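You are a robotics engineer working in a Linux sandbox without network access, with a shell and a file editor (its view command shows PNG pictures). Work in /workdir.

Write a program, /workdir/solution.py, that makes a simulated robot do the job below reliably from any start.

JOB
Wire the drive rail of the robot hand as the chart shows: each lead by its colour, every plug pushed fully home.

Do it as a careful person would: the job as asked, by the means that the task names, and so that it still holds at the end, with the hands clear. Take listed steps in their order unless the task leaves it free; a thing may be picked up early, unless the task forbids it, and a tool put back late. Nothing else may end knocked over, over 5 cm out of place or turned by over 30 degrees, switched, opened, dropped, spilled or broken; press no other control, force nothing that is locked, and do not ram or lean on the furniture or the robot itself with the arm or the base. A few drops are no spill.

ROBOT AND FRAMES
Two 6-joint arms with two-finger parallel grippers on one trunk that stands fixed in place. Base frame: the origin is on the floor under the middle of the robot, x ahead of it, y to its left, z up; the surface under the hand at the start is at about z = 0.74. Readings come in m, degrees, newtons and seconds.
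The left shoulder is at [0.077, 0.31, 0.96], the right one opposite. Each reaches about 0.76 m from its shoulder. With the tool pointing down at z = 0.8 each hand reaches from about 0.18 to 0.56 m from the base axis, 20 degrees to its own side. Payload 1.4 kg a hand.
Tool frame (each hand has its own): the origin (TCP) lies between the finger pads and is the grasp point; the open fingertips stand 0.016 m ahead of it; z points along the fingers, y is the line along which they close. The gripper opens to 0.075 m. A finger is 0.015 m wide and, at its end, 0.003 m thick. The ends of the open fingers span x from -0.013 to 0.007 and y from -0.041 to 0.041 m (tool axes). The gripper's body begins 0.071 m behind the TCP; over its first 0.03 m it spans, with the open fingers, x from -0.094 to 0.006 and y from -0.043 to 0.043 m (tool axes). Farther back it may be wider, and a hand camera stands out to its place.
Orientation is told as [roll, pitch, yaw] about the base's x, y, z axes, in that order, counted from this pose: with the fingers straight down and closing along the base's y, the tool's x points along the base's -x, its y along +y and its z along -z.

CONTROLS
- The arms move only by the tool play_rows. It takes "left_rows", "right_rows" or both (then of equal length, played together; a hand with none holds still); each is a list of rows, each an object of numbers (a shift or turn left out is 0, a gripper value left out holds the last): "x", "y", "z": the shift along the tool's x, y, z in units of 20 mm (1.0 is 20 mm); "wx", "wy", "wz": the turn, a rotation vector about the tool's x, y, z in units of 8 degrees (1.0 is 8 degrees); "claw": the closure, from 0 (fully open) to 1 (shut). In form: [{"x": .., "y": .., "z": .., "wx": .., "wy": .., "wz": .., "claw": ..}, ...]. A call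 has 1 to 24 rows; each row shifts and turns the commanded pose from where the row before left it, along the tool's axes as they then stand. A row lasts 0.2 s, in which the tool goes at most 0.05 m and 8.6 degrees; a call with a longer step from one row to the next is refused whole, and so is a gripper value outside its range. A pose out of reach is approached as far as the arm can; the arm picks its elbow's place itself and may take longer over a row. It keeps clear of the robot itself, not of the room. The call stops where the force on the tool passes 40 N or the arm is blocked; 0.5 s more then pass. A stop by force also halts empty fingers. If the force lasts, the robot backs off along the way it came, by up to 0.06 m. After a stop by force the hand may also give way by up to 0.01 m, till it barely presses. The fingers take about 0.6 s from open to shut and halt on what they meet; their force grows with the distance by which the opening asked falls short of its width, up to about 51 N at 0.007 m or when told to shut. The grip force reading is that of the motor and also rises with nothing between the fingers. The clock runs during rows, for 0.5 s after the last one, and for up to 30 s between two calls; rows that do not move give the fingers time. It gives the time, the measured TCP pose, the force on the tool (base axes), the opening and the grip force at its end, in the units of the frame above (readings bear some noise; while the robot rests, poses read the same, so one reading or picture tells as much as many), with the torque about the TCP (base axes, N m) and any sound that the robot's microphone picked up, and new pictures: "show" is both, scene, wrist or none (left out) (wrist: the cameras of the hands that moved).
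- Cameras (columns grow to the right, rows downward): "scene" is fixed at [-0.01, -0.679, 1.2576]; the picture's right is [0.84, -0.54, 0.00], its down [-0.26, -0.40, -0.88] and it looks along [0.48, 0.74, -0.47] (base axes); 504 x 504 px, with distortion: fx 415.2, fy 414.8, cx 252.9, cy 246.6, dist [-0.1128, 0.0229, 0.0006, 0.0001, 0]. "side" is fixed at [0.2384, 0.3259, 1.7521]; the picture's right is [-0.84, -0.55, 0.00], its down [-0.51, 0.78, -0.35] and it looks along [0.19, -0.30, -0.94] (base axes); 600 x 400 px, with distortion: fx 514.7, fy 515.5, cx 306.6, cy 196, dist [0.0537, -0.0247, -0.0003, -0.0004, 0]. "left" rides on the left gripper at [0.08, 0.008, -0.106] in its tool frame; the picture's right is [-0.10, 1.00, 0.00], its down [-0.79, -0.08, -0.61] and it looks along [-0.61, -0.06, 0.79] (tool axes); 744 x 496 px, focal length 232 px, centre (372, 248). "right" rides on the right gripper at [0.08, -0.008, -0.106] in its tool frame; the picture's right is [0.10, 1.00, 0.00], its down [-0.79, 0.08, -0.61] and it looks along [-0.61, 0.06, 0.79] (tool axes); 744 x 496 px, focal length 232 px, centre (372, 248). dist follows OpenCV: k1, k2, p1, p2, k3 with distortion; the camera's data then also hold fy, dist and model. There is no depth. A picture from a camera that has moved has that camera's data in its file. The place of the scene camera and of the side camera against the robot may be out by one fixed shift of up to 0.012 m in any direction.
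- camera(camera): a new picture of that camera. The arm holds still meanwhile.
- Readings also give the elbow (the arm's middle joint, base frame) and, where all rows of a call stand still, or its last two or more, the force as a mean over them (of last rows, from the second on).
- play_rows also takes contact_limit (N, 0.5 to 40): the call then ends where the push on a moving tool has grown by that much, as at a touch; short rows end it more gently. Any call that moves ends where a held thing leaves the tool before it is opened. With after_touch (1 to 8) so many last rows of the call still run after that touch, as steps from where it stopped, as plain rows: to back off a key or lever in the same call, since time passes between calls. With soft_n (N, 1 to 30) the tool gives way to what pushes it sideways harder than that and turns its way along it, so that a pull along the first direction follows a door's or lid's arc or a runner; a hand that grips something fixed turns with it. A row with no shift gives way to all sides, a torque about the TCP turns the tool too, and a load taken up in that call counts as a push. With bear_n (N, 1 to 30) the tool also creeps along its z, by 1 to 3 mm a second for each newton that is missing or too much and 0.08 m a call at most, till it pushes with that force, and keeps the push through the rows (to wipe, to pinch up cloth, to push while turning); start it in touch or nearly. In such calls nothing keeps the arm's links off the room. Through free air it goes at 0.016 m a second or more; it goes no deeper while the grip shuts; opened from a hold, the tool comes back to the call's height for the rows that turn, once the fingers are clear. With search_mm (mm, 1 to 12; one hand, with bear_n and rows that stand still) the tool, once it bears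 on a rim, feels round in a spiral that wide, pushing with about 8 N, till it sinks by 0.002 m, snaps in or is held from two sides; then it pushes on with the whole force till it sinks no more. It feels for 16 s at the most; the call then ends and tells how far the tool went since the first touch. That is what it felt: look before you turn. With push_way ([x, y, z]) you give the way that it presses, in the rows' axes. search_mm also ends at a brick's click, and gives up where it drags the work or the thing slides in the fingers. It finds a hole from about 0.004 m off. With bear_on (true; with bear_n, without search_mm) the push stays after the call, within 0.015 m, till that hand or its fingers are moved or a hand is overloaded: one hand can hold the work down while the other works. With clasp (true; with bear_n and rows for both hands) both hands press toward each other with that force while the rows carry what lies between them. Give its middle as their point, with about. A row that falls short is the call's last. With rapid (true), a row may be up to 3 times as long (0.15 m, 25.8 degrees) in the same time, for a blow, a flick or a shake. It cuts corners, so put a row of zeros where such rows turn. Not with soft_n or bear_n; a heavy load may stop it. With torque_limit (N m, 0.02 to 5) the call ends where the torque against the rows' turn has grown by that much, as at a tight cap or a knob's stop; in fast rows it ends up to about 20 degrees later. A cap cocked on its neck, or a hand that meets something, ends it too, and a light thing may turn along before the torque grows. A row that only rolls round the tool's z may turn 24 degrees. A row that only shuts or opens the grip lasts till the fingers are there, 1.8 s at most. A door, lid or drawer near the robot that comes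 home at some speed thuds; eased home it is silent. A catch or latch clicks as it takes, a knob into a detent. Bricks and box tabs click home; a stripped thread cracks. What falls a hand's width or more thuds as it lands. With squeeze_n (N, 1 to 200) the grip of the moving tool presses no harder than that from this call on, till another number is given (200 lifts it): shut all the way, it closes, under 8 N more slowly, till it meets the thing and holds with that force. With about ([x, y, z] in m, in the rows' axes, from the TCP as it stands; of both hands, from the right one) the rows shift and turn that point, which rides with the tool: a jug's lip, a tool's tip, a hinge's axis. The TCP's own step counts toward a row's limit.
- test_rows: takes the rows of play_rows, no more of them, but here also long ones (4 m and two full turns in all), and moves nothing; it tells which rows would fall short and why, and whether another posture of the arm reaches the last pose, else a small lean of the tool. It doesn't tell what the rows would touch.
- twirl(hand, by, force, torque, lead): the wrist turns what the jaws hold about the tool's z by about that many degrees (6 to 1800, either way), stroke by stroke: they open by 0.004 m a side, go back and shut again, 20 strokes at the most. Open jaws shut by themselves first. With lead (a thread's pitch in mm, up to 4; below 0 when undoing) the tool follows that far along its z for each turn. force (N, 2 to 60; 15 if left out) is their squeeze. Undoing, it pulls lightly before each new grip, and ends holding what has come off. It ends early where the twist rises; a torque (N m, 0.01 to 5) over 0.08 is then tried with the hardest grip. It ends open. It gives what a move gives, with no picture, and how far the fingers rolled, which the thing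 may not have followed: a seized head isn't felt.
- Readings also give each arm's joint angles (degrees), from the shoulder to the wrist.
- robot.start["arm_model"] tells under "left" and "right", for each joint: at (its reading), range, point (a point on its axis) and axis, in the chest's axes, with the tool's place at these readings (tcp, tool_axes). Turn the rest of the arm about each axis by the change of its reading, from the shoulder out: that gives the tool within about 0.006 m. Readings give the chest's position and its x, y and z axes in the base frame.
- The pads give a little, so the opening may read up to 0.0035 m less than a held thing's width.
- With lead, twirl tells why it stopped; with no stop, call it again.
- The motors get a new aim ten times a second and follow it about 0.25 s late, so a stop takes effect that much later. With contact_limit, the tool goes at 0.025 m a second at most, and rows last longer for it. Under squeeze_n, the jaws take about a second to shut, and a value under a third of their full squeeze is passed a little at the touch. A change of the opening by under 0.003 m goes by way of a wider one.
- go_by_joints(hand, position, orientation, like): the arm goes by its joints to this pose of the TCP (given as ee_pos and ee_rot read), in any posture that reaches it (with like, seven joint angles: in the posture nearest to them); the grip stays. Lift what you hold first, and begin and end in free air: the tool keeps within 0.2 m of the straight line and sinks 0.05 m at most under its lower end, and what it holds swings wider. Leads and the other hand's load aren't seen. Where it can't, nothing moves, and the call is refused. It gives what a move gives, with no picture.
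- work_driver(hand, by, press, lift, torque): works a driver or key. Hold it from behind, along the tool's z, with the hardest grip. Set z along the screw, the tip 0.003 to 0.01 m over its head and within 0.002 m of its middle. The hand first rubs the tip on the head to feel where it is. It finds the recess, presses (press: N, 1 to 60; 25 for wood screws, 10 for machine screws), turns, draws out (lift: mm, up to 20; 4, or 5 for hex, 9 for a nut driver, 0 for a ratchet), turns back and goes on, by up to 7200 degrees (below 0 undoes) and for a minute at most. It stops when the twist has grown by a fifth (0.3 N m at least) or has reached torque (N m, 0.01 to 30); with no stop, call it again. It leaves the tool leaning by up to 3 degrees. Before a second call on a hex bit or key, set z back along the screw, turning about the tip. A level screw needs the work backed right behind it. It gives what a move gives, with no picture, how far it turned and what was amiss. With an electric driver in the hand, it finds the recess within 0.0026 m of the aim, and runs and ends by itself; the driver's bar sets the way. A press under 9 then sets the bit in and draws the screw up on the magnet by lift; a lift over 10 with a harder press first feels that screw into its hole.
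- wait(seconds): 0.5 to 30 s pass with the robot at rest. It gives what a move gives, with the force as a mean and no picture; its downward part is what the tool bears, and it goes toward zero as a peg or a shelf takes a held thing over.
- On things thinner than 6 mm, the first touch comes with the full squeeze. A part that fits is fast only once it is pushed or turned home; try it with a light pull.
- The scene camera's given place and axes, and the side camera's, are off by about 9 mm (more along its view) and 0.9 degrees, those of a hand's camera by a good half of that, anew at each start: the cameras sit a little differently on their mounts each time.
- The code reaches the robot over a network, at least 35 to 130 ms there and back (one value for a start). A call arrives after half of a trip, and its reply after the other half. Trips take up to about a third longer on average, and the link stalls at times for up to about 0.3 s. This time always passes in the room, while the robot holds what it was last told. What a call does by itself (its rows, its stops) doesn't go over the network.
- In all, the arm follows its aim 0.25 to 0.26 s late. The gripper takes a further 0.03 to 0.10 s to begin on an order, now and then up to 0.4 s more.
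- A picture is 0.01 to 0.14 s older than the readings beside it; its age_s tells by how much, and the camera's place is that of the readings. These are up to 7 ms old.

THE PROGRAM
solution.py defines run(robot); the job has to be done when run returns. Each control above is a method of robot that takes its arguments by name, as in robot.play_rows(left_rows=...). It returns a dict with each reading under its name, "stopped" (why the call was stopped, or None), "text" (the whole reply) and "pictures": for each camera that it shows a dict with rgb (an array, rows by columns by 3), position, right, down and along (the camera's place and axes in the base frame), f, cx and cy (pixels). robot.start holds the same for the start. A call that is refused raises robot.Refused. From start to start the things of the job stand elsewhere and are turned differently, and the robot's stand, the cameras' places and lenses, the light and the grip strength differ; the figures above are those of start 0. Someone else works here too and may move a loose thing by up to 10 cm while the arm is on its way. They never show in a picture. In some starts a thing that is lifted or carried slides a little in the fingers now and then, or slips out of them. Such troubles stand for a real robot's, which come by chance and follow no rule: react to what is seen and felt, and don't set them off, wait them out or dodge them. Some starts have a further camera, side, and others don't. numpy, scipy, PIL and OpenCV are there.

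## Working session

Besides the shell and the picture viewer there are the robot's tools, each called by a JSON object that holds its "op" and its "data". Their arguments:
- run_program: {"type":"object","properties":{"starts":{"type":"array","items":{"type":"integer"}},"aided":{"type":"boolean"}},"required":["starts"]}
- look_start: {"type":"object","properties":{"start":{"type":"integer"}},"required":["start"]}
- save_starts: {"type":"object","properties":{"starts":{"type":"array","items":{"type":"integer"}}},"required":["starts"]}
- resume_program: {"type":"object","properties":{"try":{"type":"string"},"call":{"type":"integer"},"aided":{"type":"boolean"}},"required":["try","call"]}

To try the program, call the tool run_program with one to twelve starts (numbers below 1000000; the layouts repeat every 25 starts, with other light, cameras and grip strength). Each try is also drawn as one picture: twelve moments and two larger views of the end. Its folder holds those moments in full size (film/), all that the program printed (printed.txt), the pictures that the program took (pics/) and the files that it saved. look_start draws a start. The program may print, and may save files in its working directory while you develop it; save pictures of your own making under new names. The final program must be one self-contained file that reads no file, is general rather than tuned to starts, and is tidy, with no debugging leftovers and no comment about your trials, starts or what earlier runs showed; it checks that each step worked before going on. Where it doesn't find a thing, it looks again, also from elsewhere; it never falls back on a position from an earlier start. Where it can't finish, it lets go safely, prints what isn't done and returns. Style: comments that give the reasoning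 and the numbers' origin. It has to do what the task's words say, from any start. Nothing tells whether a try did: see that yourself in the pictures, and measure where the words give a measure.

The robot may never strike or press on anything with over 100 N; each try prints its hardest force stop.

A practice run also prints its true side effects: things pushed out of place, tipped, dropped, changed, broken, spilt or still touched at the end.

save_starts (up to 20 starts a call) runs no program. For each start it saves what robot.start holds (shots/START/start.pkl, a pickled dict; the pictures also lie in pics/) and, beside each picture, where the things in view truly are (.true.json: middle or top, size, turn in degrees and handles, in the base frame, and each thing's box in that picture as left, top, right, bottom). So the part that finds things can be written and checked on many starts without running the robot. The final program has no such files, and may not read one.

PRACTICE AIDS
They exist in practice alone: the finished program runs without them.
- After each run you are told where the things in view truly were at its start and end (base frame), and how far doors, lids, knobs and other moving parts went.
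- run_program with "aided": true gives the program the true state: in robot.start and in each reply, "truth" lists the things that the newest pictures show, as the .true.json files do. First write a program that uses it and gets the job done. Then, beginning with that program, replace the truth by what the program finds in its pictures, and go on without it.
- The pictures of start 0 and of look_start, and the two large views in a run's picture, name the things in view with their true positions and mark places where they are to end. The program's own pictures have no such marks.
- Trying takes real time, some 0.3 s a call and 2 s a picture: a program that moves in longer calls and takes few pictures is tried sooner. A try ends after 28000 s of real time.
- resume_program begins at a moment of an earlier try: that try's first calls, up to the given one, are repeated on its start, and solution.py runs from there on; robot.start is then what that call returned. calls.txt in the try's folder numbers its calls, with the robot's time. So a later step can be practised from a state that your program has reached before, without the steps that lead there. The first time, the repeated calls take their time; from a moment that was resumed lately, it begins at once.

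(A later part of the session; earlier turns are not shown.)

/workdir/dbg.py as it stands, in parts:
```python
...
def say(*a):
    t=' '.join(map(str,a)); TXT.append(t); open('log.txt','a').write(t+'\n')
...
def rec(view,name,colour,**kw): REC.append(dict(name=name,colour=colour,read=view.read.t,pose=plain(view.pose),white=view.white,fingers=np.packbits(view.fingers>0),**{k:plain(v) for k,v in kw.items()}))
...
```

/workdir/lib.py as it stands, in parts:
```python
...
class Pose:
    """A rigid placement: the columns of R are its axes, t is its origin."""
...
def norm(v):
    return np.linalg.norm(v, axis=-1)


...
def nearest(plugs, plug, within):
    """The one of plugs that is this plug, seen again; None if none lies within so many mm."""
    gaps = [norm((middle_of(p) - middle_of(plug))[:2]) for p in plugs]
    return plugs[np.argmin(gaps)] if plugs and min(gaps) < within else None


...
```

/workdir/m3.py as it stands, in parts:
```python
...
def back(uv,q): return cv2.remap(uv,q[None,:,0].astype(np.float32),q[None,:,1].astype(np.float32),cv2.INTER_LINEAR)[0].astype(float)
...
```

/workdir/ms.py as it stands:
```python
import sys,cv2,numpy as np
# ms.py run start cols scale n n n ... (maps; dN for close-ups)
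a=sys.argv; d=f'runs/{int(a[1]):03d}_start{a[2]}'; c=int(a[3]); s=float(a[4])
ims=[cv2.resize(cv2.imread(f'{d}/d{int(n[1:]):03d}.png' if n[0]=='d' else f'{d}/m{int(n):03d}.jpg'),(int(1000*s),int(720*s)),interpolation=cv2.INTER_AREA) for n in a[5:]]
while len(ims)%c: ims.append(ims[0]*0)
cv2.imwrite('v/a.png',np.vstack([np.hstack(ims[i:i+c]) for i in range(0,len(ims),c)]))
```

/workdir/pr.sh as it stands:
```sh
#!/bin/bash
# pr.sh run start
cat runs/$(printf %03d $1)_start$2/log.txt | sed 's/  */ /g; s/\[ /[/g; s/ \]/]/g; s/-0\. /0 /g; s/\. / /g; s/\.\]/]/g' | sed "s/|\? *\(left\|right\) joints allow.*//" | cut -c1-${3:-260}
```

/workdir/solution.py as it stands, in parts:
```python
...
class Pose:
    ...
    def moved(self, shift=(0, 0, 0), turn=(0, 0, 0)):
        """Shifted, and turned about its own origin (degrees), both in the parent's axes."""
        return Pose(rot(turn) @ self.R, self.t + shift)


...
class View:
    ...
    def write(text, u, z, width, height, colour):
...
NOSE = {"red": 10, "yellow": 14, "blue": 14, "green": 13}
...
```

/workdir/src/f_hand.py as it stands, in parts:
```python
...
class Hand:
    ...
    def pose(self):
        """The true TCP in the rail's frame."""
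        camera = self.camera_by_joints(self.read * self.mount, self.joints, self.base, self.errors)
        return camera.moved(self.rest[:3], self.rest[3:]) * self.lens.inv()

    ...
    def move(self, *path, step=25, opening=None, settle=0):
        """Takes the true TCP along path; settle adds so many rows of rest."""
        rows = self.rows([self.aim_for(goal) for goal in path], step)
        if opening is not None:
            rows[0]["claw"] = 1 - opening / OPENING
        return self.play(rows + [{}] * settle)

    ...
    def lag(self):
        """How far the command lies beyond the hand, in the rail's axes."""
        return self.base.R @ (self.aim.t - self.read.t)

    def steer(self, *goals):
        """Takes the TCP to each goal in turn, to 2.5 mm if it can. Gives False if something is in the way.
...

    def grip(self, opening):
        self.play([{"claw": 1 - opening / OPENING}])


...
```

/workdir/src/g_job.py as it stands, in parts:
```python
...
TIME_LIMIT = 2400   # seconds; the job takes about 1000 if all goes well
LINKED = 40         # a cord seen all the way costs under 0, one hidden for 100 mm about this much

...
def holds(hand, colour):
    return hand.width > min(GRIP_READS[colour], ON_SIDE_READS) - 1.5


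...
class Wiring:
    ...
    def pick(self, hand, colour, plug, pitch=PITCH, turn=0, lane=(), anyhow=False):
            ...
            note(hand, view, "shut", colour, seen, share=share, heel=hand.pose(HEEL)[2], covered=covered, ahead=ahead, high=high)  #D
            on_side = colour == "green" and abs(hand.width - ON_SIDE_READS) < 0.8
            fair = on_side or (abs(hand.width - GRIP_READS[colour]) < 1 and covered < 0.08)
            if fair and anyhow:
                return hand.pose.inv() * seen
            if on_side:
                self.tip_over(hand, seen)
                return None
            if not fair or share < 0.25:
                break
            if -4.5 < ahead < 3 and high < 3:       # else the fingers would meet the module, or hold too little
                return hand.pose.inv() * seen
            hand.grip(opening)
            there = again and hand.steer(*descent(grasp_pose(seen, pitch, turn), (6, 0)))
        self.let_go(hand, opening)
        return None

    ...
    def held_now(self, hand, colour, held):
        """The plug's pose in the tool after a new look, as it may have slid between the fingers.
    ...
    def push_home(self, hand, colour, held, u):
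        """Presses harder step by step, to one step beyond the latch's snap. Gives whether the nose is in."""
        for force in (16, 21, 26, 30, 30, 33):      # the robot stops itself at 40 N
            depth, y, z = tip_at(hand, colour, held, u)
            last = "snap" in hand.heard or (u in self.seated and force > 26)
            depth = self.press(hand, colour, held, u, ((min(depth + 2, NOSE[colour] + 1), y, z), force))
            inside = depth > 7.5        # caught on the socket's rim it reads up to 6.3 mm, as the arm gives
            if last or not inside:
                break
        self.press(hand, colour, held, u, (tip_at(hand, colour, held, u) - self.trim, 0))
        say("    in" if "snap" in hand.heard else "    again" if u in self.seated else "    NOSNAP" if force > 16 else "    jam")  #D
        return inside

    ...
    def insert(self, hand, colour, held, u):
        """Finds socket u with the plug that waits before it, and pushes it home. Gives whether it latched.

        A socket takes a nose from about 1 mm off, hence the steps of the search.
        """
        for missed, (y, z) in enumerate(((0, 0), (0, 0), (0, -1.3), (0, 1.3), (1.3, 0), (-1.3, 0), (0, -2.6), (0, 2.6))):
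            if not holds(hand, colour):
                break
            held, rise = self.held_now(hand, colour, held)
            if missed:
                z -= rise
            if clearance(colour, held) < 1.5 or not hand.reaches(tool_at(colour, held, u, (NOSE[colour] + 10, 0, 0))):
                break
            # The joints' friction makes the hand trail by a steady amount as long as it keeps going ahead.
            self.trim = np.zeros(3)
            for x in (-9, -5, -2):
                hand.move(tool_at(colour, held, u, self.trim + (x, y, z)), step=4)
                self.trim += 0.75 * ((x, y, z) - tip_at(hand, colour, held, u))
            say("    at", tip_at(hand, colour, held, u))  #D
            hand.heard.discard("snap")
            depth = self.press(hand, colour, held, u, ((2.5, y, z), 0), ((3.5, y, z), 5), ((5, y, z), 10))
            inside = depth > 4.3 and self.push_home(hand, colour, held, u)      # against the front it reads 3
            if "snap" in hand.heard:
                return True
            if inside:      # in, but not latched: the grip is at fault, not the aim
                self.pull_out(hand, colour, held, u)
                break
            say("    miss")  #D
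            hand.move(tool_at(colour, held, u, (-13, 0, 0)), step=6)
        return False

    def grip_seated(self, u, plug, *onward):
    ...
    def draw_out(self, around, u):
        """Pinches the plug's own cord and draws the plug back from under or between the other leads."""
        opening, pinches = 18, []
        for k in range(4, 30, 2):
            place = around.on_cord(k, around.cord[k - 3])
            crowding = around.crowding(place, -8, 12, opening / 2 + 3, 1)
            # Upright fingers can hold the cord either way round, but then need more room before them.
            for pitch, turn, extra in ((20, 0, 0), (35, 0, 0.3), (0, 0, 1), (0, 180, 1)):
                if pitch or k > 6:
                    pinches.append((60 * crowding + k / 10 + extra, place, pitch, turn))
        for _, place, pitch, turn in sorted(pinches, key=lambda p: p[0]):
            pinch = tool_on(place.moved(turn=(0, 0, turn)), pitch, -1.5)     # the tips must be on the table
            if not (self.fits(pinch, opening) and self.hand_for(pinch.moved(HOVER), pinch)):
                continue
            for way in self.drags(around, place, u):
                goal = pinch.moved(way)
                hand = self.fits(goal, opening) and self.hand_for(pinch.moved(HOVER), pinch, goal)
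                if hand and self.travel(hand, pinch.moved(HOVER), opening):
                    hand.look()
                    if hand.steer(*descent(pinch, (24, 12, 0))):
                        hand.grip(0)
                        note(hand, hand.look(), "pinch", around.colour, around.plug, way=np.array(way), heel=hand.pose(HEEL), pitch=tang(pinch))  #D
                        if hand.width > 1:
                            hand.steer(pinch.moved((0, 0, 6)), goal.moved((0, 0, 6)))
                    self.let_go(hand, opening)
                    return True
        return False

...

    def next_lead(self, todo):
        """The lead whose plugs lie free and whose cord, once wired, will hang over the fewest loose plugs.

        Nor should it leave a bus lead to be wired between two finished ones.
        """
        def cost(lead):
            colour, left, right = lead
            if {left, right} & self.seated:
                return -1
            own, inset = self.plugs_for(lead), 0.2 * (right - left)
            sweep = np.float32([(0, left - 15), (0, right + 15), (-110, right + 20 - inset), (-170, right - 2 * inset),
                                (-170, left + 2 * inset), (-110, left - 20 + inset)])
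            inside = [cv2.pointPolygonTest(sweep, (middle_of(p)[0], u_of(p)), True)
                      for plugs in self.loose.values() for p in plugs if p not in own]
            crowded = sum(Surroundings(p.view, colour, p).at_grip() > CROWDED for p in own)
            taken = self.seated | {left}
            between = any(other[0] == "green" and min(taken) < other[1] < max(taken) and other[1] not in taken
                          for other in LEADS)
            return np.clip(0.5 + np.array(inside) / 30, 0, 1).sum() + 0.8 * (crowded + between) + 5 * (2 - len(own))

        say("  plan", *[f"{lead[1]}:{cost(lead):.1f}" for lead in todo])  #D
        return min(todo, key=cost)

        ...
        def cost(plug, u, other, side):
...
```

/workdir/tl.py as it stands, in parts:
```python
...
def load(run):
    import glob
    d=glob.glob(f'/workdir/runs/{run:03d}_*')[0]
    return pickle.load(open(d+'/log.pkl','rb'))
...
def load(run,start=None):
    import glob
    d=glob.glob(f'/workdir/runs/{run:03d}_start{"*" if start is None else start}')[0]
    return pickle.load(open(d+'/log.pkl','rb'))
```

View /workdir/v/a.png

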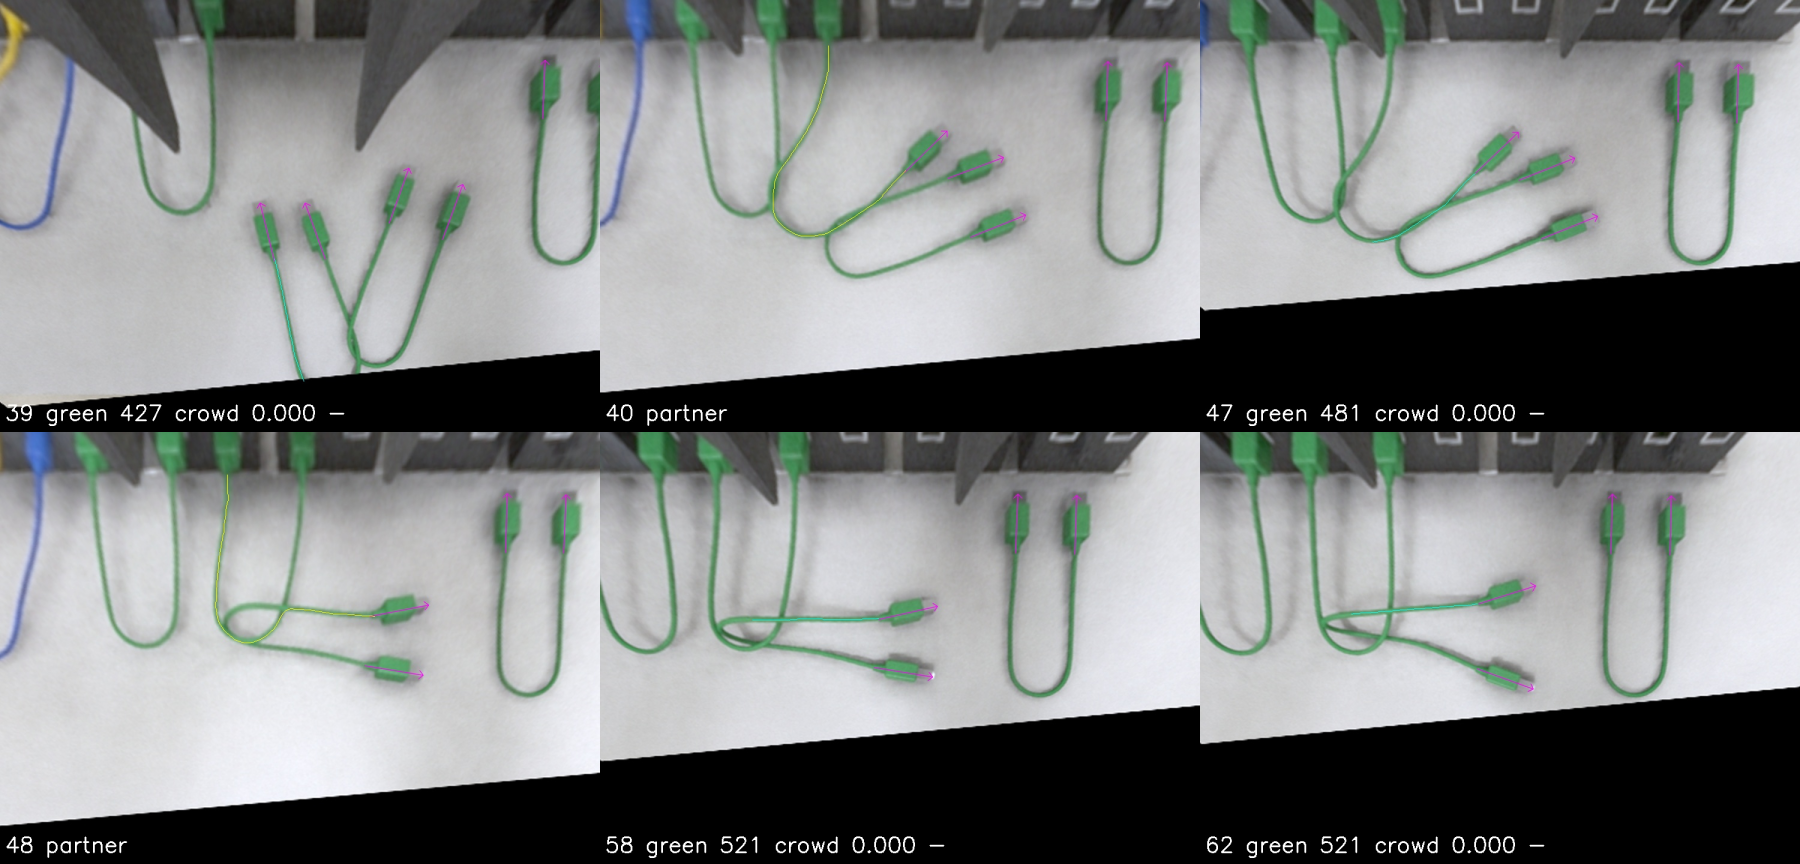

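```bash
cd /workdir && cat > m51.py <<'E'
import re,glob,sys,numpy as np
np.set_printoptions(precision=1,suppress=True,linewidth=200)
rows=[]
for f in sorted(glob.glob('runs/020_start*/log.txt')):
    seq=[];col=None
    for l in open(f):
        m=re.search(r'(\w+) (\d+) crowd',l)
        if m: col=m[1];u=int(m[2])
        m=re.search(r'\d+ (\w) d\d+ standoff',l)
        if m: side=m[1]
        m=re.match(r'\s+F(-?\d+) \[(.*?)\](S?)P? f \[(.*?)\]',l)
        if m: seq.append((int(m[1]),np.array(m[2].split(),float),m[3],np.array(m[4].split(),float)))
        elif l.strip() in('in','NOSNAP'):
            k=max(i for i,s in enumerate(seq) if s[0]==10) if any(s[0]==10 for s in seq) else None
            if k is not None: rows.append((f[5:16],col,u,side,l.strip(),seq[k:]))
            seq=[]
import collections
by=collections.defaultdict(list)
for r in rows:
    s=r[5]; sn=next((i for i,x in enumerate(s) if x[2]),None)
    F=s[sn][0]+(0.5 if sn and s[sn][0]==s[sn-1][0] else 0) if sn is not None else 99
    i21=min(2,len(s)-2)
    by[F].append(np.r_[s[0][1],s[0][3],s[i21][1]-s[0][1],s[i21][3]])
    if F>=30: print(r[:5],F,*[f'{x[0]}:{x[1]}{x[3]}' for x in s[:-1:2]])
for F in sorted(by): print(F,len(by[F]),np.mean(by[F],0),np.std(by[F],0)[-3:])
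E
python m51.py | sed 's/  */ /g' | head -c 5000
```

```text
('020_start34', 'green', 575, 'r', 'in') 30 10:[6.8 1.2 1.9][-8.3 -0.2 -3.5] 21:[14.1 2.8 3.6][-17.9 -1. -5.7] 30:[19.9 2.5 5.3][-12. -0.1 -9.2]
('020_start34', 'red', 0, 'l', 'NOSNAP') 99 10:[ 6.5 -0.4 2.7][-9.7 1.1 -3.2] 21:[11.6 2.1 5.5][-14.8 -1.2 -9.9] 30:[13.7 3. 6.8][-13.4 -0.8 -10.1] 33:[16. 2.7 8.6][-12.4 1. -13.4]
('020_start35', 'green', 575, 'r', 'in') 30 10:[ 7.9 -0.6 2.3][-7.2 0.2 -5.2] 21:[15.9 -1. 3.7][-18.4 -1.3 -6.4] 30:[20.7 -1.1 6.1][-12.2 1.7 -12.6]
('020_start37', 'yellow', 78, 'l', 'NOSNAP') 99 10:[ 5.5 0.2 -0.9][-9.8 -0.4 -4. ] 21:[14. 0.1 0.7][-20.2 1.1 -3.8] 30:[17.1 0.4 1.4][-20.4 0.3 -0.4] 33:[17.7 0.5 2.3][-19. -2. -1.9]
('020_start37', 'yellow', 78, 'l', 'in') 33 10:[ 6.2 -0.2 -0.5][-6.5 0.3 -3.7] 21:[13.3 0.3 0.7][-20.1 0.6 -2.1] 30:[18.1 0.5 2.5][-21.1 -0.9 -5.1] 33:[19.8 0.3 3.4][-13.2 -2.3 -5.2]
('020_start37', 'green', 575, 'r', 'NOSNAP') 99 10:[11. 1.7 0.3][-8.8 -0.1 -5.4] 21:[17.5 3.6 0.9][-25. -0.9 -1.4] 30:[ 8.9 3.3 -1.6][ 3.9 -0.3 2.4] 33:[ 8.9 2.4 -1.2][0.3 0.3 0.8]
('020_start42', 'red', 0, 'l', 'in') 30 10:[6.6 0.2 1.6][-2. 0. -2.3] 21:[11.8 1.7 3.3][-8.2 0.1 -2.5] 30:[17.6 2.3 5.4][-14.5 -1.1 -10.6]
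('020_start42', 'green', 615, 'r', 'in') 30 10:[7.9 0.7 2.2][-7.6 0.2 -1. ] 21:[15.3 1.8 3.9][-17.9 -0.7 -2.9] 30:[20.7 2.3 6.2][-16.7 0.3 -11.6]
('020_start42', 'green', 669, 'r', 'in') 33 10:[8.3 1.4 2.2][-3.6 -0.8 -3.1] 21:[15.7 3. 4.2][-17.4 0.3 -5.1] 30:[18. 3.8 5.9][-15.4 -0.6 -9.5] 33:[20.6 3.9 6.7][-18.6 0.8 -12.7]
('020_start73', 'blue', 292, 'r', 'in') 30 10:[10.5 0.1 1.1][-4.6 0.5 0.1] 21:[18.2 -1.2 2.4][-20.1 -3. -2.4] 30:[23.8 -1.6 3.7][-18.4 1.6 -5.6]
('020_start73', 'green', 330, 'r', 'in') 30 10:[ 7.9 -0.5 1. ][-7.4 -1. -4.5] 21:[16.7 -1.1 2.9][-14.3 0.4 -7.6] 30:[21.8 -1.6 4.4][-12.6 2.9 -10.5]
16 2 [ 7.2 2.1 1.2 -6.7 -0.8 2.1 8.3 2.2 1.1 -24.1 2. 1.7] [1.4 0.7 1.8]
21 48 [ 9. -0. 1.6 -6.8 -0.2 -1.9 9.4 -0. 1.6 -15.9 0.2 -3.4] [3.4 2.5 2.1]
26 24 [ 7.9 0.1 1.6 -5.9 -0.1 -2.5 7.9 0.1 1.8 -15.3 -0.2 -5.2] [3.2 0.9 1.8]
30 6 [ 7.9 0.2 1.7 -6.2 -0.1 -2.7 7.4 0.3 1.6 -16.1 -0.9 -4.6] [3.9 1.1 2.1]
33 2 [ 7.2 0.6 0.9 -5. -0.2 -3.4 7.2 1.1 1.6 -18.8 0.4 -3.6] [1.4 0.1 1.5]
99 3 [ 7.7 0.5 0.7 -9.4 0.2 -4.2 6.7 1.4 1.7 -20. -0.3 -5. ] [4.2 1. 3.6]
```

```bash
cd /workdir && cat truth_stats.py | head -30; ls shots | tr '\n' ' '; ls shots/12 shots/12/pics; python - <<'E'
import json
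t=json.load(open('shots/12/pics/000_scene.true.json'))
print(str(t)[:900])
E
```

```text
import json,glob,pickle,numpy as np
names=set()
for s in range(25):
    th={}
    for f in glob.glob(f'shots/{s}/pics/*.true.json'):
        for t in json.load(open(f))['things']:
            names.add(t['name']); th[(t['name'],tuple(t['centre']))]=t
    st=pickle.load(open(f'shots/{s}/start.pkl','rb'))
    pl=[t for t in th.values() if 'plug' in t['name']]
    pl.sort(key=lambda t:-t['centre'][1])
    print(s,list(st['pictures']),np.round(st['pictures']['scene']['position'],2),st['left_ee_pos'],st['right_ee_pos'],st['chest position'])
    print('   ',' '.join(f"{t['name'][0]}({t['centre'][0]*1000:.0f},{t['centre'][1]*1000:.0f},{t['centre'][2]*1000:.0f}|{t['yaw']+90:.0f}{'' if t['tilt']==90 else '/'+str(t['tilt'])})" for t in pl))
print(names)
0 1 10 11 12 13 14 15 16 17 18 19 2 20 21 22 23 24 3 4 5 6 7 8 9 shots/12:
pics
start.pkl

shots/12/pics:
000_left.json
000_left.png
000_left.true.json
000_right.json
000_right.png
000_right.true.json
000_scene.json
000_scene.png
000_scene.true.json
000_side.json
000_side.png
000_side.true.json
{'time_s': 0.0, 'things': [{'name': 'red lead', 'centre': [0.381, 0.311, 0.743], 'corners': [[0.313, 0.325, 0.742], [0.445, 0.249, 0.747], [0.468, 0.292, 0.747], [0.327, 0.357, 0.742]], 'top_z': 0.747, 'box': [140, 202, 208, 215]}, {'name': 'red plug', 'centre': [0.486, 0.282, 0.747], 'size': [0.014, 0.014, 0.046], 'yaw': -118.0, 'tilt': 90, 'foot_top_z': [0.74, 0.754], 'box': [208, 200, 228, 207]}, {'name': 'red plug', 'centre': [0.463, 0.239, 0.747], 'size': [0.014, 0.014, 0.046], 'yaw': -118.0, 'tilt': 90, 'foot_top_z': [0.74, 0.754], 'box': [205, 209, 225, 216]}, {'name': 'yellow lead', 'centre': [0.371, 0.112, 0.744], 'corners': [[0.311, 0.091, 0.742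], [0.327, 0.064, 0.745], [0.446, 0.139, 0.747], [0.424, 0.175, 0.747]], 'top_z': 0.747, 'box': [168, 227, 224, 264]}, {'name': 'yellow plug', 'centre': [0.443, 0.188, 0.747], 'size': [0.014, 0.014, 0.05], 'yaw': -56.0, 'tilt': 90, 'foot
```

```bash
cd /workdir && cat > m52.py <<'E'
import json,glob,numpy as np
for s in range(25):
    th={}
    for f in glob.glob(f'shots/{s}/pics/*.true.json'):
        for t in json.load(open(f))['things']:
            th[(t['name'],tuple(t['centre']))]=t
    pl=sorted([t for t in th.values() if t['name']=='green plug'],key=lambda t:-t['centre'][1])
    P=[(1000*np.array(t['centre'][:2]),np.radians(t['yaw']+90)) for t in pl]
    d=lambda p:np.array([np.cos(p[1]),np.sin(p[1])])
    out=[]
    for a,b in zip(P[1::2],P[2::2]):
        # front = centre+11.5
        sa=a[0]+np.outer(11.5-np.arange(0,151,5),d(a)); sb=b[0]+np.outer(11.5-np.arange(0,151,5),d(b))
        gap=np.linalg.norm(sa[:,None]-sb,axis=2).min()
        out.append(f'{gap:3.0f}/{sa[-1,1]-sb[-1,1]:4.0f}/{a[0][0]-b[0][0]:4.0f}' if gap<20 or sa[-1,1]-sb[-1,1]<15 else ' '*13)
    if ''.join(out).strip() or len(P)!=8: print(s,len(P),' | '.join(out))
E
python m52.py
```

```text
0 4              
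1 4              
2 4   5/ -24/  54
3 4              
4 4              
5 4              
6 4              
7 4              
8 4   5/ -12/ -48
9 4              
10 4              
11 4              
12 4              
13 4              
14 4              
15 4              
16 4              
17 4              
18 4              
19 4  18/  59/  70
20 4              
21 4              
22 4   2/ -33/ -78
23 4              
24 4   2/ -89/ -25
```

```bash
cd /workdir && cat > m52.py <<'E'
import glob,pickle,re,numpy as np
from lib import Pose,middle_of,u_of,nearest,norm
last={}
for f in sorted(glob.glob('runs/0*_start*/rec.pkl')):
    last[int(re.search(r'start(\d+)',f)[1])%25]=f
for s,f in sorted(last.items()):
    R=pickle.load(open(f,'rb')); R=R[0] if isinstance(R,tuple) else R
    pl=[]
    for r in [r for r in R if r['name']=='survey'][:3]:
        for p in r['plugs']['green']:
            p=Pose(p[1],p[2])
            if abs(p.t[1]-r['pose'][2][1])<260 and not nearest(pl,p,14): pl.append(p)
    pl.sort(key=u_of); out=[]
    line=np.outer(-np.arange(0,151,5),[1,0,0])
    for a,b in zip(pl[1::2],pl[2::2]):
        sa,sb=a(line)[:,:2],b(line)[:,:2]
        gap=norm(sa[:,None]-sb).min()
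        out.append(f'{gap:3.0f}/{sa[-1,1]-sb[-1,1]:4.0f}/{a.t[0]-b.t[0]:4.0f}' if gap<20 or sa[-1,1]-sb[-1,1]<15 else ' '*13)
    if ''.join(out).strip() or len(pl)!=8: print(s,f[5:16],len(pl),' | '.join(out))
print(sorted(last))
E
python m52.py
```

```text
0 012_start0/ 8               |               |  26/   6/  67
7 020_start32 8               |               |   1/ -21/  18
9 020_start34 8               |   1/  35/  96 |   2/ -20/ -36
10 020_start35 8               |   7/ -27/  61 |              
12 020_start37 8               |   1/ -27/ -29 |              
15 014_start15 8               |  11/  70/ 135 |   1/ -63/-126
17 020_start42 8               |   2/ -45/ -84 |              
19 018_start44 8  18/  60/  71 |               |   2/ -51/  18
20 014_start20 8               |               |   6/ -16/  54
22 014_start22 8   1/ -31/ -78 |               |              
24 017_start49 8   6/   1/ -29 |               |              
[0, 4, 7, 9, 10, 12, 13, 14, 15, 16, 17, 18, 19, 20, 21, 22, 23, 24]
```

```bash
cd /workdir && for p in "20 32" "20 34" "20 35" "20 42" "18 44" "17 49" "14 15" "14 20" "14 22"; do echo "-- $p"; ./tr.sh $p | grep ^green | sed 's/m[0-9]*:[0-9]* c[0-9.]* \[[^]]*\]//g; s/unsure \[[^]]*\]/?/g; s/d[0-9]*shut([^)]*);/S/g; s/green //; s/  */ /g' | cut -c1-150 | tr '\n' '#'; echo; done | head -c 4500
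```

```text
-- 20 32
330 387: y-21 IN | y12 IN | #427 481: y-23 IN | y-50 IN | #521 575: y33 IN | y-37 IN | #615 669: y-1 IN | y-54 IN | #
-- 20 34
330 387: y-12 IN | y32 IN | #427 481: y1 IN | y-42 IN | #521 575: y15 turn y17 IN | y-24 IN | #615 669: y-36 IN | y-79 IN | #
-- 20 35
330 387: y6 IN | y73 S miss miss miss miss IN | (along) #427 481: y34 IN | y9 d20pinch(-34,-6); OFF[-10.3 -2.2 1.2] y-2 IN | #521 575: y-24 IN | y-70 IN | #615 669: y29 IN | y-48 IN | #
-- 20 42
330 387: y9 IN | y-8 IN | #427 481: y15 IN | y-32 IN | (along) #521 575: y-18 IN | y-21 IN | #615 669: y-5 IN | y-57 IN | #
-- 18 44
330 387: y-50 IN | y-46 IN | #427 481: y20 IN | y-30 IN | #521 575: y20 IN | y-54 IN | #615 669: y-25 IN | y-93 IN | #
-- 17 49
330 387: y30 IN | y20 IN | #615 669: y21 IN | y-31 IN | #521 575: y-28 IN | y-39 IN | #427 481: y6 S y-10 d34pinch(-35,-3); y1 d35pinch(-34,8); y-9 S tip y1 IN | y-42 d41pinch(-26,24); y-46 d42pinch(-24,25)EMPTY; y-43 IN | #
-- 14 15
330 387: y29 IN | y74 IN | PAIR ok #427 481: y10 IN | y12 IN | PAIR ok #521 575: y-0 IN | y-11 IN | PAIR ok #615 669: y27 turn y24 miss IN | y100 IN | PAIR ok #
-- 14 20
330 387: y-31 IN | y-40 d4pinch(-38,32); m14GONE m19GONE m24GONE m29GONE m34GONE m39GONE y-53 IN | PAIR ok #427 481: y-31 IN | y-0 IN | PAIR ok #521 575: y15 IN | y2 IN | PAIR ok #615 669: y-31 IN | y-68 IN | PAIR ok #
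-- 14 22
330 387: y19 IN | y76 IN | PAIR ok #427 481: y-21 IN | y26 IN | PAIR ok #521 575: y18 turn y1 IN | y3 d18pinch(-33,-11); y-0 d19pinch(-34,-9); y-14 d20pinch(-35,-1); y-12 IN | PAIR ok #615 669: y17 turn y18 miss miss miss miss miss STOP STOP NOSNAP y20 d35pinch(-35,-3); y12 turn y12 IN | y83 IN | PAIR ok #
```

```bash
cd /workdir && python ms.py 20 37 4 0.45 86 91 d54 96 105 d56 109 d57; ./pr.sh 20 37 200 | grep -E "pinch:" | head -5
```

```text
 1351 r d54 pinch: [-27.5 -505.4 6.4] [-2.3 0.2 -18.3] way [-41.8 27.4 0] heel [-87.8 -486.1 1.4] pitch [0 -20 -4.3] w 2.0 n 25 
 1435 r d56 pinch: [-43.9 -481.2 5.7] [16 -0.4 -18.1] way [-26 -23.4 0] heel [-94.2 -470 3.4] pitch [0 -20 -13.9] w 2.3 n 22 
 1469 r d57 pinch: [-55.3 -487.6 6.5] [15.2 -0.7 -14.1] way [-25.1 24.4 0] heel [-96.7 -475.1 1.8] pitch [0 -20 -8.8] w 5.5 n 23 stopped in row 1 (right hand): the force on the tool passed its limit a
 1550 r d58 pinch: [-9.7 -435.9 5.4] [6.6 1.8 18.8] way [-83.1 -55.6 0] heel [-110.8 -466.3 1.4] pitch [0 -20 15.5] w 2.6 n 27 
 1821 r d67 pinch: [-80.2 -496.6 6.2] [-3.6 0.6 42] way [-31.2 -15.9 0] heel [-112.2 -524.8 1.8] pitch [0 -20 40] w 5.8 n 16 
```

View /workdir/v/a.png

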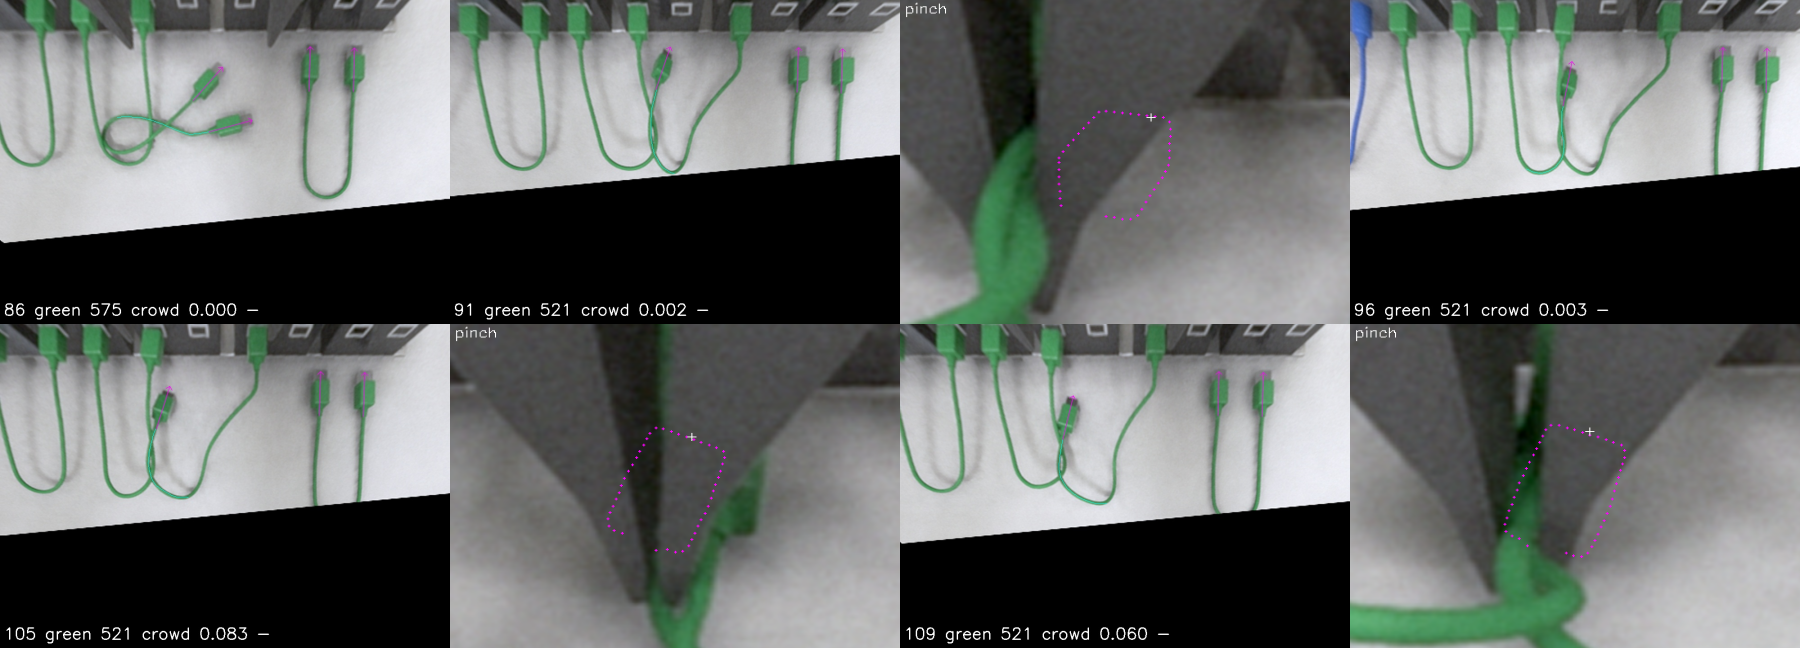

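```bash
cd /workdir && cp -r src src_v6 && python - <<'E'
p='src/g_job.py'; s=open(p).read()
def rep(a,b):
    global s
    assert s.count(a)==1,(s.count(a),a)
    s=s.replace(a,b)
# 1 order of hooked bus leads
rep('''    def next_lead(self, todo):
        """The lead whose plugs lie free and whose cord, once wired, will hang over the fewest loose plugs.

        Nor should it leave a bus lead to be wired between two finished ones.
        """
''','''    def bus_order(self):
        """Above 0 if the bus leads are best wired from the left, below 0 if from the right.

        Two that cross may be hooked together at their bends, 150 mm behind the plugs. The one nearer to the
        rail goes first: its bend slides along the other's cord, whereas the farther one would tow it along.
        """
        plugs = self.loose["green"]
        return sum(np.sign(a.t[0] - b.t[0]) for a, b in zip(plugs[1::2], plugs[2::2])
                   if len(plugs) % 2 == 0 and a((-150, 0, 0))[1] < b((-150, 0, 0))[1] + 10)

    def next_lead(self, todo):
        """The lead whose plugs lie free and whose cord, once wired, will hang over the fewest loose plugs.

        Nor should it leave a bus lead to be wired between two finished ones, or tow one.
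        """
''')
rep('''            return np.clip(0.5 + np.array(inside) / 30, 0, 1).sum() + 0.8 * (crowded + between) + 5 * (2 - len(own))
''','''            tows = colour == "green" and self.bus_order() * (1 if own == self.loose[colour][:2] else -1) < 0
            return (np.clip(0.5 + np.array(inside) / 30, 0, 1).sum() + 0.8 * (crowded + between) + 2 * tows
                    + 5 * (2 - len(own)))
''')
rep('''        say("  plan", *[f"{lead[1]}:{cost(lead):.1f}" for lead in todo])  #D''','''        say("  plan", self.bus_order(), *[f"{lead[1]}:{cost(lead):.1f}" for lead in todo])  #D''')
# 2 gentle drags
rep('''                        if hand.width > 1:
                            hand.steer(pinch.moved((0, 0, 6)), goal.moved((0, 0, 6)))
''','''                        if hand.width > 1 and hand.steer(pinch.moved((0, 0, 6))):
                            hand.tow(goal.moved((0, 0, 6)))
''')
# 3 slide-in
rep('''            if not fair or share < 0.25:
''','''            # Fingers that slid in may have shoved the plug askew; it is free now, and better taken anew.
            if not fair or share < (0.4 if lane and not self.tried[self.along_cord] else 0.25):
''')
# 4 search
rep('''        for missed, (y, z) in enumerate(((0, 0), (0, 0), (0, -1.3), (0, 1.3), (1.3, 0), (-1.3, 0), (0, -2.6), (0, 2.6))):
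            if not holds(hand, colour):
                break
            held, rise = self.held_now(hand, colour, held)
            if missed:
                z -= rise
''','''        for y, z, trust in SEARCH:
            if not holds(hand, colour):
                break
            held, rise = self.held_now(hand, colour, held)
            z -= trust * rise
''')
rep('''            say("    miss")  #D
''','''            say("    miss")  #D
            if depth < 1.5:     # the nose stands farther out of the fingers than was thought
                held = held * Pose(t=(3 - depth, 0, 0))
''')
rep('''        """Finds socket u with the plug that waits before it, and pushes it home. Gives whether it latched.

        A socket takes a nose from about 1 mm off, hence the steps of the search.
        """
''','''        """Finds socket u with the plug that waits before it, and pushes it home. Gives whether it latched."""
''')
rep('''LINKED = 40 ''','''# Where to aim in turn (y, z, and how far the picture's hint of the tip's height counts).
# A socket takes a nose from about 1 mm off, hence the steps.
SEARCH = [(0, 0, 0), (0, 0, 1), (0, -1.3, 0), (0, 1.3, 0), (0, -1.3, 1), (1.3, 0, 0.5), (-1.3, 0, 0.5),
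          (0, -2.6, 0), (0, 2.6, 0.5)]
LINKED = 40 ''')
# 5 push
rep('''        for force in (16, 21, 26, 30, 30, 33):      # the robot stops itself at 40 N
''','''        for force in (16, 21, 26, 28, 30, 32):      # the robot stops itself at 40 N
''')
rep('''((min(depth + 2, NOSE[colour] + 1), y, z), force))''','''((np.clip(NOSE[colour] + 1, depth - 2, depth + 2), y, z), force))''')
open(p,'w').write(s)
p='src/f_hand.py'; s=open(p).read()
rep('''    def grip(self, opening):
''','''    def tow(self, goal):
        """Draws the TCP level toward goal, 12 mm at a time, till it is there or something holds it back.

        The arm gives 2 mm for each newton, so at 20 mm it pulls half as hard as it takes to undo a latch.
        """
        start, trim = self.pose, self.lag
        for way in np.linspace((0, 0, 0), goal.t - start.t, int(norm(goal.t - start.t) / 12) + 2)[1:]:
            if not self.move(start.moved(way + trim), step=6, settle=1) or norm(self.lag[:2]) > 20:
                say("    steer off", goal.t, self.lag)  #D
                self.move(self.pose.moved(self.lag * [0, 0, 1]), step=10)
                break

    def grip(self, opening):
''')
open(p,'w').write(s)
E
./build.sh dbg.py && python undef.py solution.py; cp solution.py sol_v7.py
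```

```text
undefined {}
```

{"op": "run_program", "data": {"starts": [87,33,40,92,47,74]}}

```text
start 87: the program ran to its end; ended at 1802 s after 1173 calls; force stops 0; side effects: none; picture: runs/021_start87/film.png
truly, at the start (base frame, m): red lead middle [0.381, 0.311, 0.743]; red plug middle [0.486, 0.282, 0.747], turned -118.0 degrees; red plug middle [0.463, 0.24, 0.747], turned -118.0 degrees; yellow lead middle [0.371, 0.113, 0.744]; yellow plug middle [0.443, 0.189, 0.747], turned -56.0 degrees; yellow plug middle [0.465, 0.152, 0.747], turned -55.0 degrees; blue lead middle [0.341, 0.046, 0.744]; blue plug middle [0.436, 0.058, 0.747], turned -98.0 degrees; blue plug middle [0.437, 0.012, 0.747], turned -95.0 degrees; green lead middle [0.408, -0.053, 0.743]; green plug middle [0.497, -0.054, 0.747], turned -106.0 degrees; green plug middle [0.483, -0.1, 0.747], turned -106.0 degrees; green lead middle [0.308, -0.181, 0.746]; green plug middle [0.389, -0.138, 0.747], turned -75.0 degrees; green plug middle [0.389, -0.177, 0.747], turned -70.0 degrees; green lead middle [0.331, -0.239, 0.745]
truly, at the end (base frame, m): red lead middle [0.442, 0.177, 0.765]; red plug middle [0.531, 0.285, 0.78], turned -90.0 degrees; red plug middle [0.532, 0.069, 0.78], turned -91.0 degrees; yellow lead middle [0.448, 0.108, 0.767]; yellow plug middle [0.534, 0.207, 0.78], turned -92.0 degrees; yellow plug middle [0.534, 0.031, 0.78], turned -89.0 degrees; blue lead middle [0.445, 0.07, 0.764]; blue plug middle [0.534, 0.134, 0.78], turned -90.0 degrees; blue plug middle [0.534, -0.007, 0.78], turned -91.0 degrees; green lead middle [0.449, -0.073, 0.77]; green plug middle [0.533, -0.045, 0.78], turned -90.0 degrees; green plug middle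 [0.533, -0.102, 0.78], turned -90.0 degrees; green lead middle [0.461, -0.209, 0.765]; green plug middle [0.532, -0.236, 0.781], turned -89.0 degrees; green plug middle [0.533, -0.142, 0.78], turned -89.0 degrees; green lead middle [0.428, -0.278, 0.772]
Not done: the green plug isn't in DRIVE 2 IN.
seated 13 real 2630 pinch:=3 turn=1 WRONG=3 unsure=1 again=3 steer off=2

start 33: the program ran to its end; ended at 916 s after 544 calls; force stops 0; side effects: none; picture: runs/021_start33/film.png
truly, at the start (base frame, m): red lead middle [0.405, 0.432, 0.743]; red plug middle [0.506, 0.391, 0.747], turned -125.0 degrees; red plug middle [0.478, 0.351, 0.747], turned -125.0 degrees; yellow lead middle [0.332, 0.186, 0.743]; yellow plug middle [0.425, 0.232, 0.747], turned -77.0 degrees; yellow plug middle [0.436, 0.185, 0.747], turned -77.0 degrees; blue lead middle [0.382, 0.081, 0.743]; blue plug middle [0.474, 0.119, 0.747], turned -82.0 degrees; blue plug middle [0.481, 0.071, 0.747], turned -82.0 degrees; green lead middle [0.361, -0.067, 0.743]; green plug middle [0.425, -0.006, 0.747], turned -62.0 degrees; green plug middle [0.448, -0.048, 0.747], turned -62.0 degrees; green lead middle [0.408, -0.134, 0.743]; green plug middle [0.496, -0.123, 0.747], turned -99.0 degrees; green plug middle [0.489, -0.171, 0.747], turned -99.0 degrees; green lead middle [0.389, -0.239, 0.743]
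truly, at the end (base frame, m): red lead middle [0.442, 0.227, 0.762]; red plug middle [0.532, 0.335, 0.78], turned -90.0 degrees; red plug middle [0.532, 0.119, 0.78], turned -91.0 degrees; yellow lead middle [0.445, 0.169, 0.762]; yellow plug middle [0.534, 0.257, 0.78], turned -90.0 degrees; yellow plug middle [0.534, 0.081, 0.78], turned -90.0 degrees; blue lead middle [0.446, 0.112, 0.762]; blue plug middle [0.534, 0.184, 0.78], turned -90.0 degrees; blue plug middle [0.534, 0.043, 0.78], turned -90.0 degrees; green lead middle [0.449, -0.024, 0.771]; green plug middle [0.533, 0.005, 0.78], turned -90.0 degrees; green plug middle [0.533, -0.052, 0.78], turned -90.0 degrees; green lead middle [0.449, -0.119, 0.77]; green plug middle [0.533, -0.092, 0.78], turned -90.0 degrees; green plug middle [0.533, -0.146, 0.78], turned -90.0 degrees; green lead middle [0.45, -0.214, 0.765]
seated 14 real 1239 way along=1

start 40: the program ran to its end; ended at 1169 s after 732 calls; force stops 0; side effects: none; picture: runs/021_start40/film.png
truly, at the start (base frame, m): red lead middle [0.305, 0.43, 0.743]; red plug middle [0.41, 0.4, 0.747], turned -119.0 degrees; red plug middle [0.387, 0.358, 0.747], turned -119.0 degrees; yellow lead middle [0.31, 0.232, 0.743]; yellow plug middle [0.388, 0.3, 0.747], turned -62.0 degrees; yellow plug middle [0.41, 0.257, 0.747], turned -62.0 degrees; blue lead middle [0.355, 0.116, 0.743]; blue plug middle [0.432, 0.124, 0.747], turned -71.0 degrees; blue plug middle [0.447, 0.079, 0.747], turned -71.0 degrees; green lead middle [0.293, 0.027, 0.743]; green plug middle [0.356, 0.09, 0.747], turned -61.0 degrees; green plug middle [0.379, 0.048, 0.747], turned -61.0 degrees; green lead middle [0.341, -0.1, 0.743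]; green plug middle [0.421, -0.061, 0.747], turned -80.0 degrees; green plug middle [0.43, -0.108, 0.747], turned -80.0 degrees; green lead middle [0.23, -0.203, 0.743]
truly, at the end (base frame, m): red lead middle [0.392, 0.277, 0.762]; red plug middle [0.482, 0.385, 0.78], turned -90.0 degrees; red plug middle [0.482, 0.169, 0.78], turned -91.0 degrees; yellow lead middle [0.395, 0.217, 0.761]; yellow plug middle [0.483, 0.307, 0.78], turned -91.0 degrees; yellow plug middle [0.484, 0.131, 0.78], turned -90.0 degrees; blue lead middle [0.412, 0.193, 0.765]; blue plug middle [0.484, 0.234, 0.78], turned -90.0 degrees; blue plug middle [0.484, 0.093, 0.78], turned -91.0 degrees; green lead middle [0.399, 0.026, 0.771]; green plug middle [0.483, 0.055, 0.78], turned -90.0 degrees; green plug middle [0.483, -0.002, 0.78], turned -90.0 degrees; green lead middle [0.399, -0.069, 0.771]; green plug middle [0.483, -0.042, 0.78], turned -90.0 degrees; green plug middle [0.483, -0.096, 0.78], turned -90.0 degrees; green lead middle [0.399, -0.163, 0.771]
seated 14 real 1721 miss=2 pinch:=2 turn=1 way along=1

start 92: the program ran to its end; ended at 887 s after 550 calls; force stops 0; side effects: none; picture: runs/021_start92/film.png
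truly, at the start (base frame, m): red lead middle [0.376, 0.325, 0.743]; red plug middle [0.484, 0.335, 0.747], turned -98.0 degrees; red plug middle [0.478, 0.287, 0.747], turned -98.0 degrees; yellow lead middle [0.354, 0.211, 0.743]; yellow plug middle [0.457, 0.221, 0.747], turned -98.0 degrees; yellow plug middle [0.451, 0.174, 0.747], turned -98.0 degrees; blue lead middle [0.375, 0.016, 0.743]; blue plug middle [0.469, 0.046, 0.747], turned -87.0 degrees; blue plug middle [0.472, -0.002, 0.747], turned -87.0 degrees; green lead middle [0.406, -0.082, 0.743]; green plug middle [0.486, -0.043, 0.747], turned -80.0 degrees; green plug middle [0.494, -0.09, 0.747], turned -80.0 degrees; green lead middle [0.32, -0.199, 0.743]; green plug middle [0.396, -0.154, 0.747], turned -75.0 degrees; green plug middle [0.408, -0.2, 0.747], turned -75.0 degrees; green lead middle [0.402, -0.241, 0.743]
truly, at the end (base frame, m): red lead middle [0.442, 0.177, 0.762]; red plug middle [0.531, 0.285, 0.781], turned -89.0 degrees; red plug middle [0.532, 0.069, 0.78], turned -91.0 degrees; yellow lead middle [0.445, 0.119, 0.762]; yellow plug middle [0.534, 0.207, 0.78], turned -90.0 degrees; yellow plug middle [0.534, 0.031, 0.78], turned -90.0 degrees; blue lead middle [0.446, 0.063, 0.762]; blue plug middle [0.534, 0.134, 0.78], turned -90.0 degrees; blue plug middle [0.534, -0.007, 0.78], turned -90.0 degrees; green lead middle [0.449, -0.073, 0.77]; green plug middle [0.533, -0.045, 0.78], turned -90.0 degrees; green plug middle [0.533, -0.102, 0.78], turned -91.0 degrees; green lead middle [0.449, -0.169, 0.771]; green plug middle [0.533, -0.142, 0.781], turned -90.0 degrees; green plug middle [0.533, -0.196, 0.78], turned -90.0 degrees; green lead middle [0.45, -0.272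, 0.771]
seated 14 real 1188 way along=1

start 47: the program ran to its end; ended at 1012 s after 650 calls; force stops 0; side effects: none; picture: runs/021_start47/film.png
truly, at the start (base frame, m): red lead middle [0.332, 0.436, 0.743]; red plug middle [0.439, 0.416, 0.747], turned -113.0 degrees; red plug middle [0.42, 0.372, 0.747], turned -113.0 degrees; yellow lead middle [0.344, 0.243, 0.743]; yellow plug middle [0.442, 0.273, 0.747], turned -85.0 degrees; yellow plug middle [0.447, 0.225, 0.747], turned -85.0 degrees; blue lead middle [0.332, 0.168, 0.743]; blue plug middle [0.43, 0.154, 0.747], turned -113.0 degrees; blue plug middle [0.411, 0.11, 0.747], turned -113.0 degrees; green lead middle [0.271, 0.034, 0.743]; green plug middle [0.341, 0.087, 0.747], turned -68.0 degrees; green plug middle [0.359, 0.042, 0.747], turned -71.0 degrees; green lead middle [0.349, -0.012, 0.743]; green plug middle [0.437, -0.02, 0.747], turned -111.0 degrees; green plug middle [0.42, -0.065, 0.747], turned -111.0 degrees; green lead middle [0.241, -0.215, 0.743]
truly, at the end (base frame, m): red lead middle [0.392, 0.276, 0.765]; red plug middle [0.481, 0.385, 0.78], turned -90.0 degrees; red plug middle [0.482, 0.169, 0.78], turned -90.0 degrees; yellow lead middle [0.409, 0.217, 0.767]; yellow plug middle [0.484, 0.131, 0.78], turned -91.0 degrees; yellow plug middle [0.483, 0.307, 0.78], turned -89.0 degrees; blue lead middle [0.395, 0.167, 0.762]; blue plug middle [0.483, 0.234, 0.78], turned -90.0 degrees; blue plug middle [0.484, 0.093, 0.78], turned -90.0 degrees; green lead middle [0.399, 0.026, 0.771]; green plug middle [0.483, 0.055, 0.78], turned -90.0 degrees; green plug middle [0.483, -0.002, 0.78], turned -90.0 degrees; green lead middle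 [0.399, -0.069, 0.77]; green plug middle [0.483, -0.042, 0.78], turned -90.0 degrees; green plug middle [0.483, -0.096, 0.78], turned -90.0 degrees; green lead middle [0.399, -0.163, 0.772]
seated 14 real 1489 NOSNAP=1 turn=1

start 74: the program ran to its end; ended at 1482 s after 1015 calls; force stops 2, the hardest at 40 N; side effects: none; picture: runs/021_start74/film.png
truly, at the start (base frame, m): red lead middle [0.252, 0.288, 0.744]; red plug middle [0.358, 0.307, 0.747], turned -92.0 degrees; red plug middle [0.357, 0.259, 0.747], turned -94.0 degrees; yellow lead middle [0.347, 0.255, 0.743]; yellow plug middle [0.451, 0.25, 0.747], turned -106.0 degrees; yellow plug middle [0.437, 0.204, 0.747], turned -106.0 degrees; blue lead middle [0.323, 0.13, 0.743]; blue plug middle [0.422, 0.124, 0.747], turned -107.0 degrees; blue plug middle [0.407, 0.078, 0.747], turned -107.0 degrees; green lead middle [0.35, -0.082, 0.743]; green plug middle [0.41, -0.017, 0.747], turned -57.0 degrees; green plug middle [0.434, -0.057, 0.747], turned -59.0 degrees; green lead middle [0.377, -0.139, 0.759]; green plug middle [0.459, -0.12, 0.748], turned -125.0 degrees; green plug middle [0.46, -0.155, 0.75], turned -10.0 degrees; green lead middle [0.352, -0.197, 0.743]
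truly, at the end (base frame, m): red lead middle [0.392, 0.227, 0.763]; red plug middle [0.481, 0.335, 0.781], turned -89.0 degrees; red plug middle [0.481, 0.119, 0.78], turned -91.0 degrees; yellow lead middle [0.394, 0.171, 0.761]; yellow plug middle [0.484, 0.257, 0.78], turned -90.0 degrees; yellow plug middle [0.484, 0.082, 0.78], turned -91.0 degrees; blue lead middle [0.396, 0.112, 0.762]; blue plug middle [0.484, 0.184, 0.78], turned -90.0 degrees; blue plug middle [0.484, 0.043, 0.78], turned -90.0 degrees; green lead middle [0.399, -0.024, 0.771]; green plug middle [0.483, 0.005, 0.78], turned -89.0 degrees; green plug middle [0.483, -0.052, 0.78], turned -90.0 degrees; green lead middle [0.41, -0.101, 0.778]; green plug middle [0.483, -0.092, 0.78], turned 90.0 degrees; green plug middle [0.483, -0.145, 0.78], turned 88.0 degrees; green lead middle [0.402, -0.217, 0.76]
seated 14 real 2158 miss=2 STOP=5 pinch:=6 turn=2 tip=1 way along=3
```

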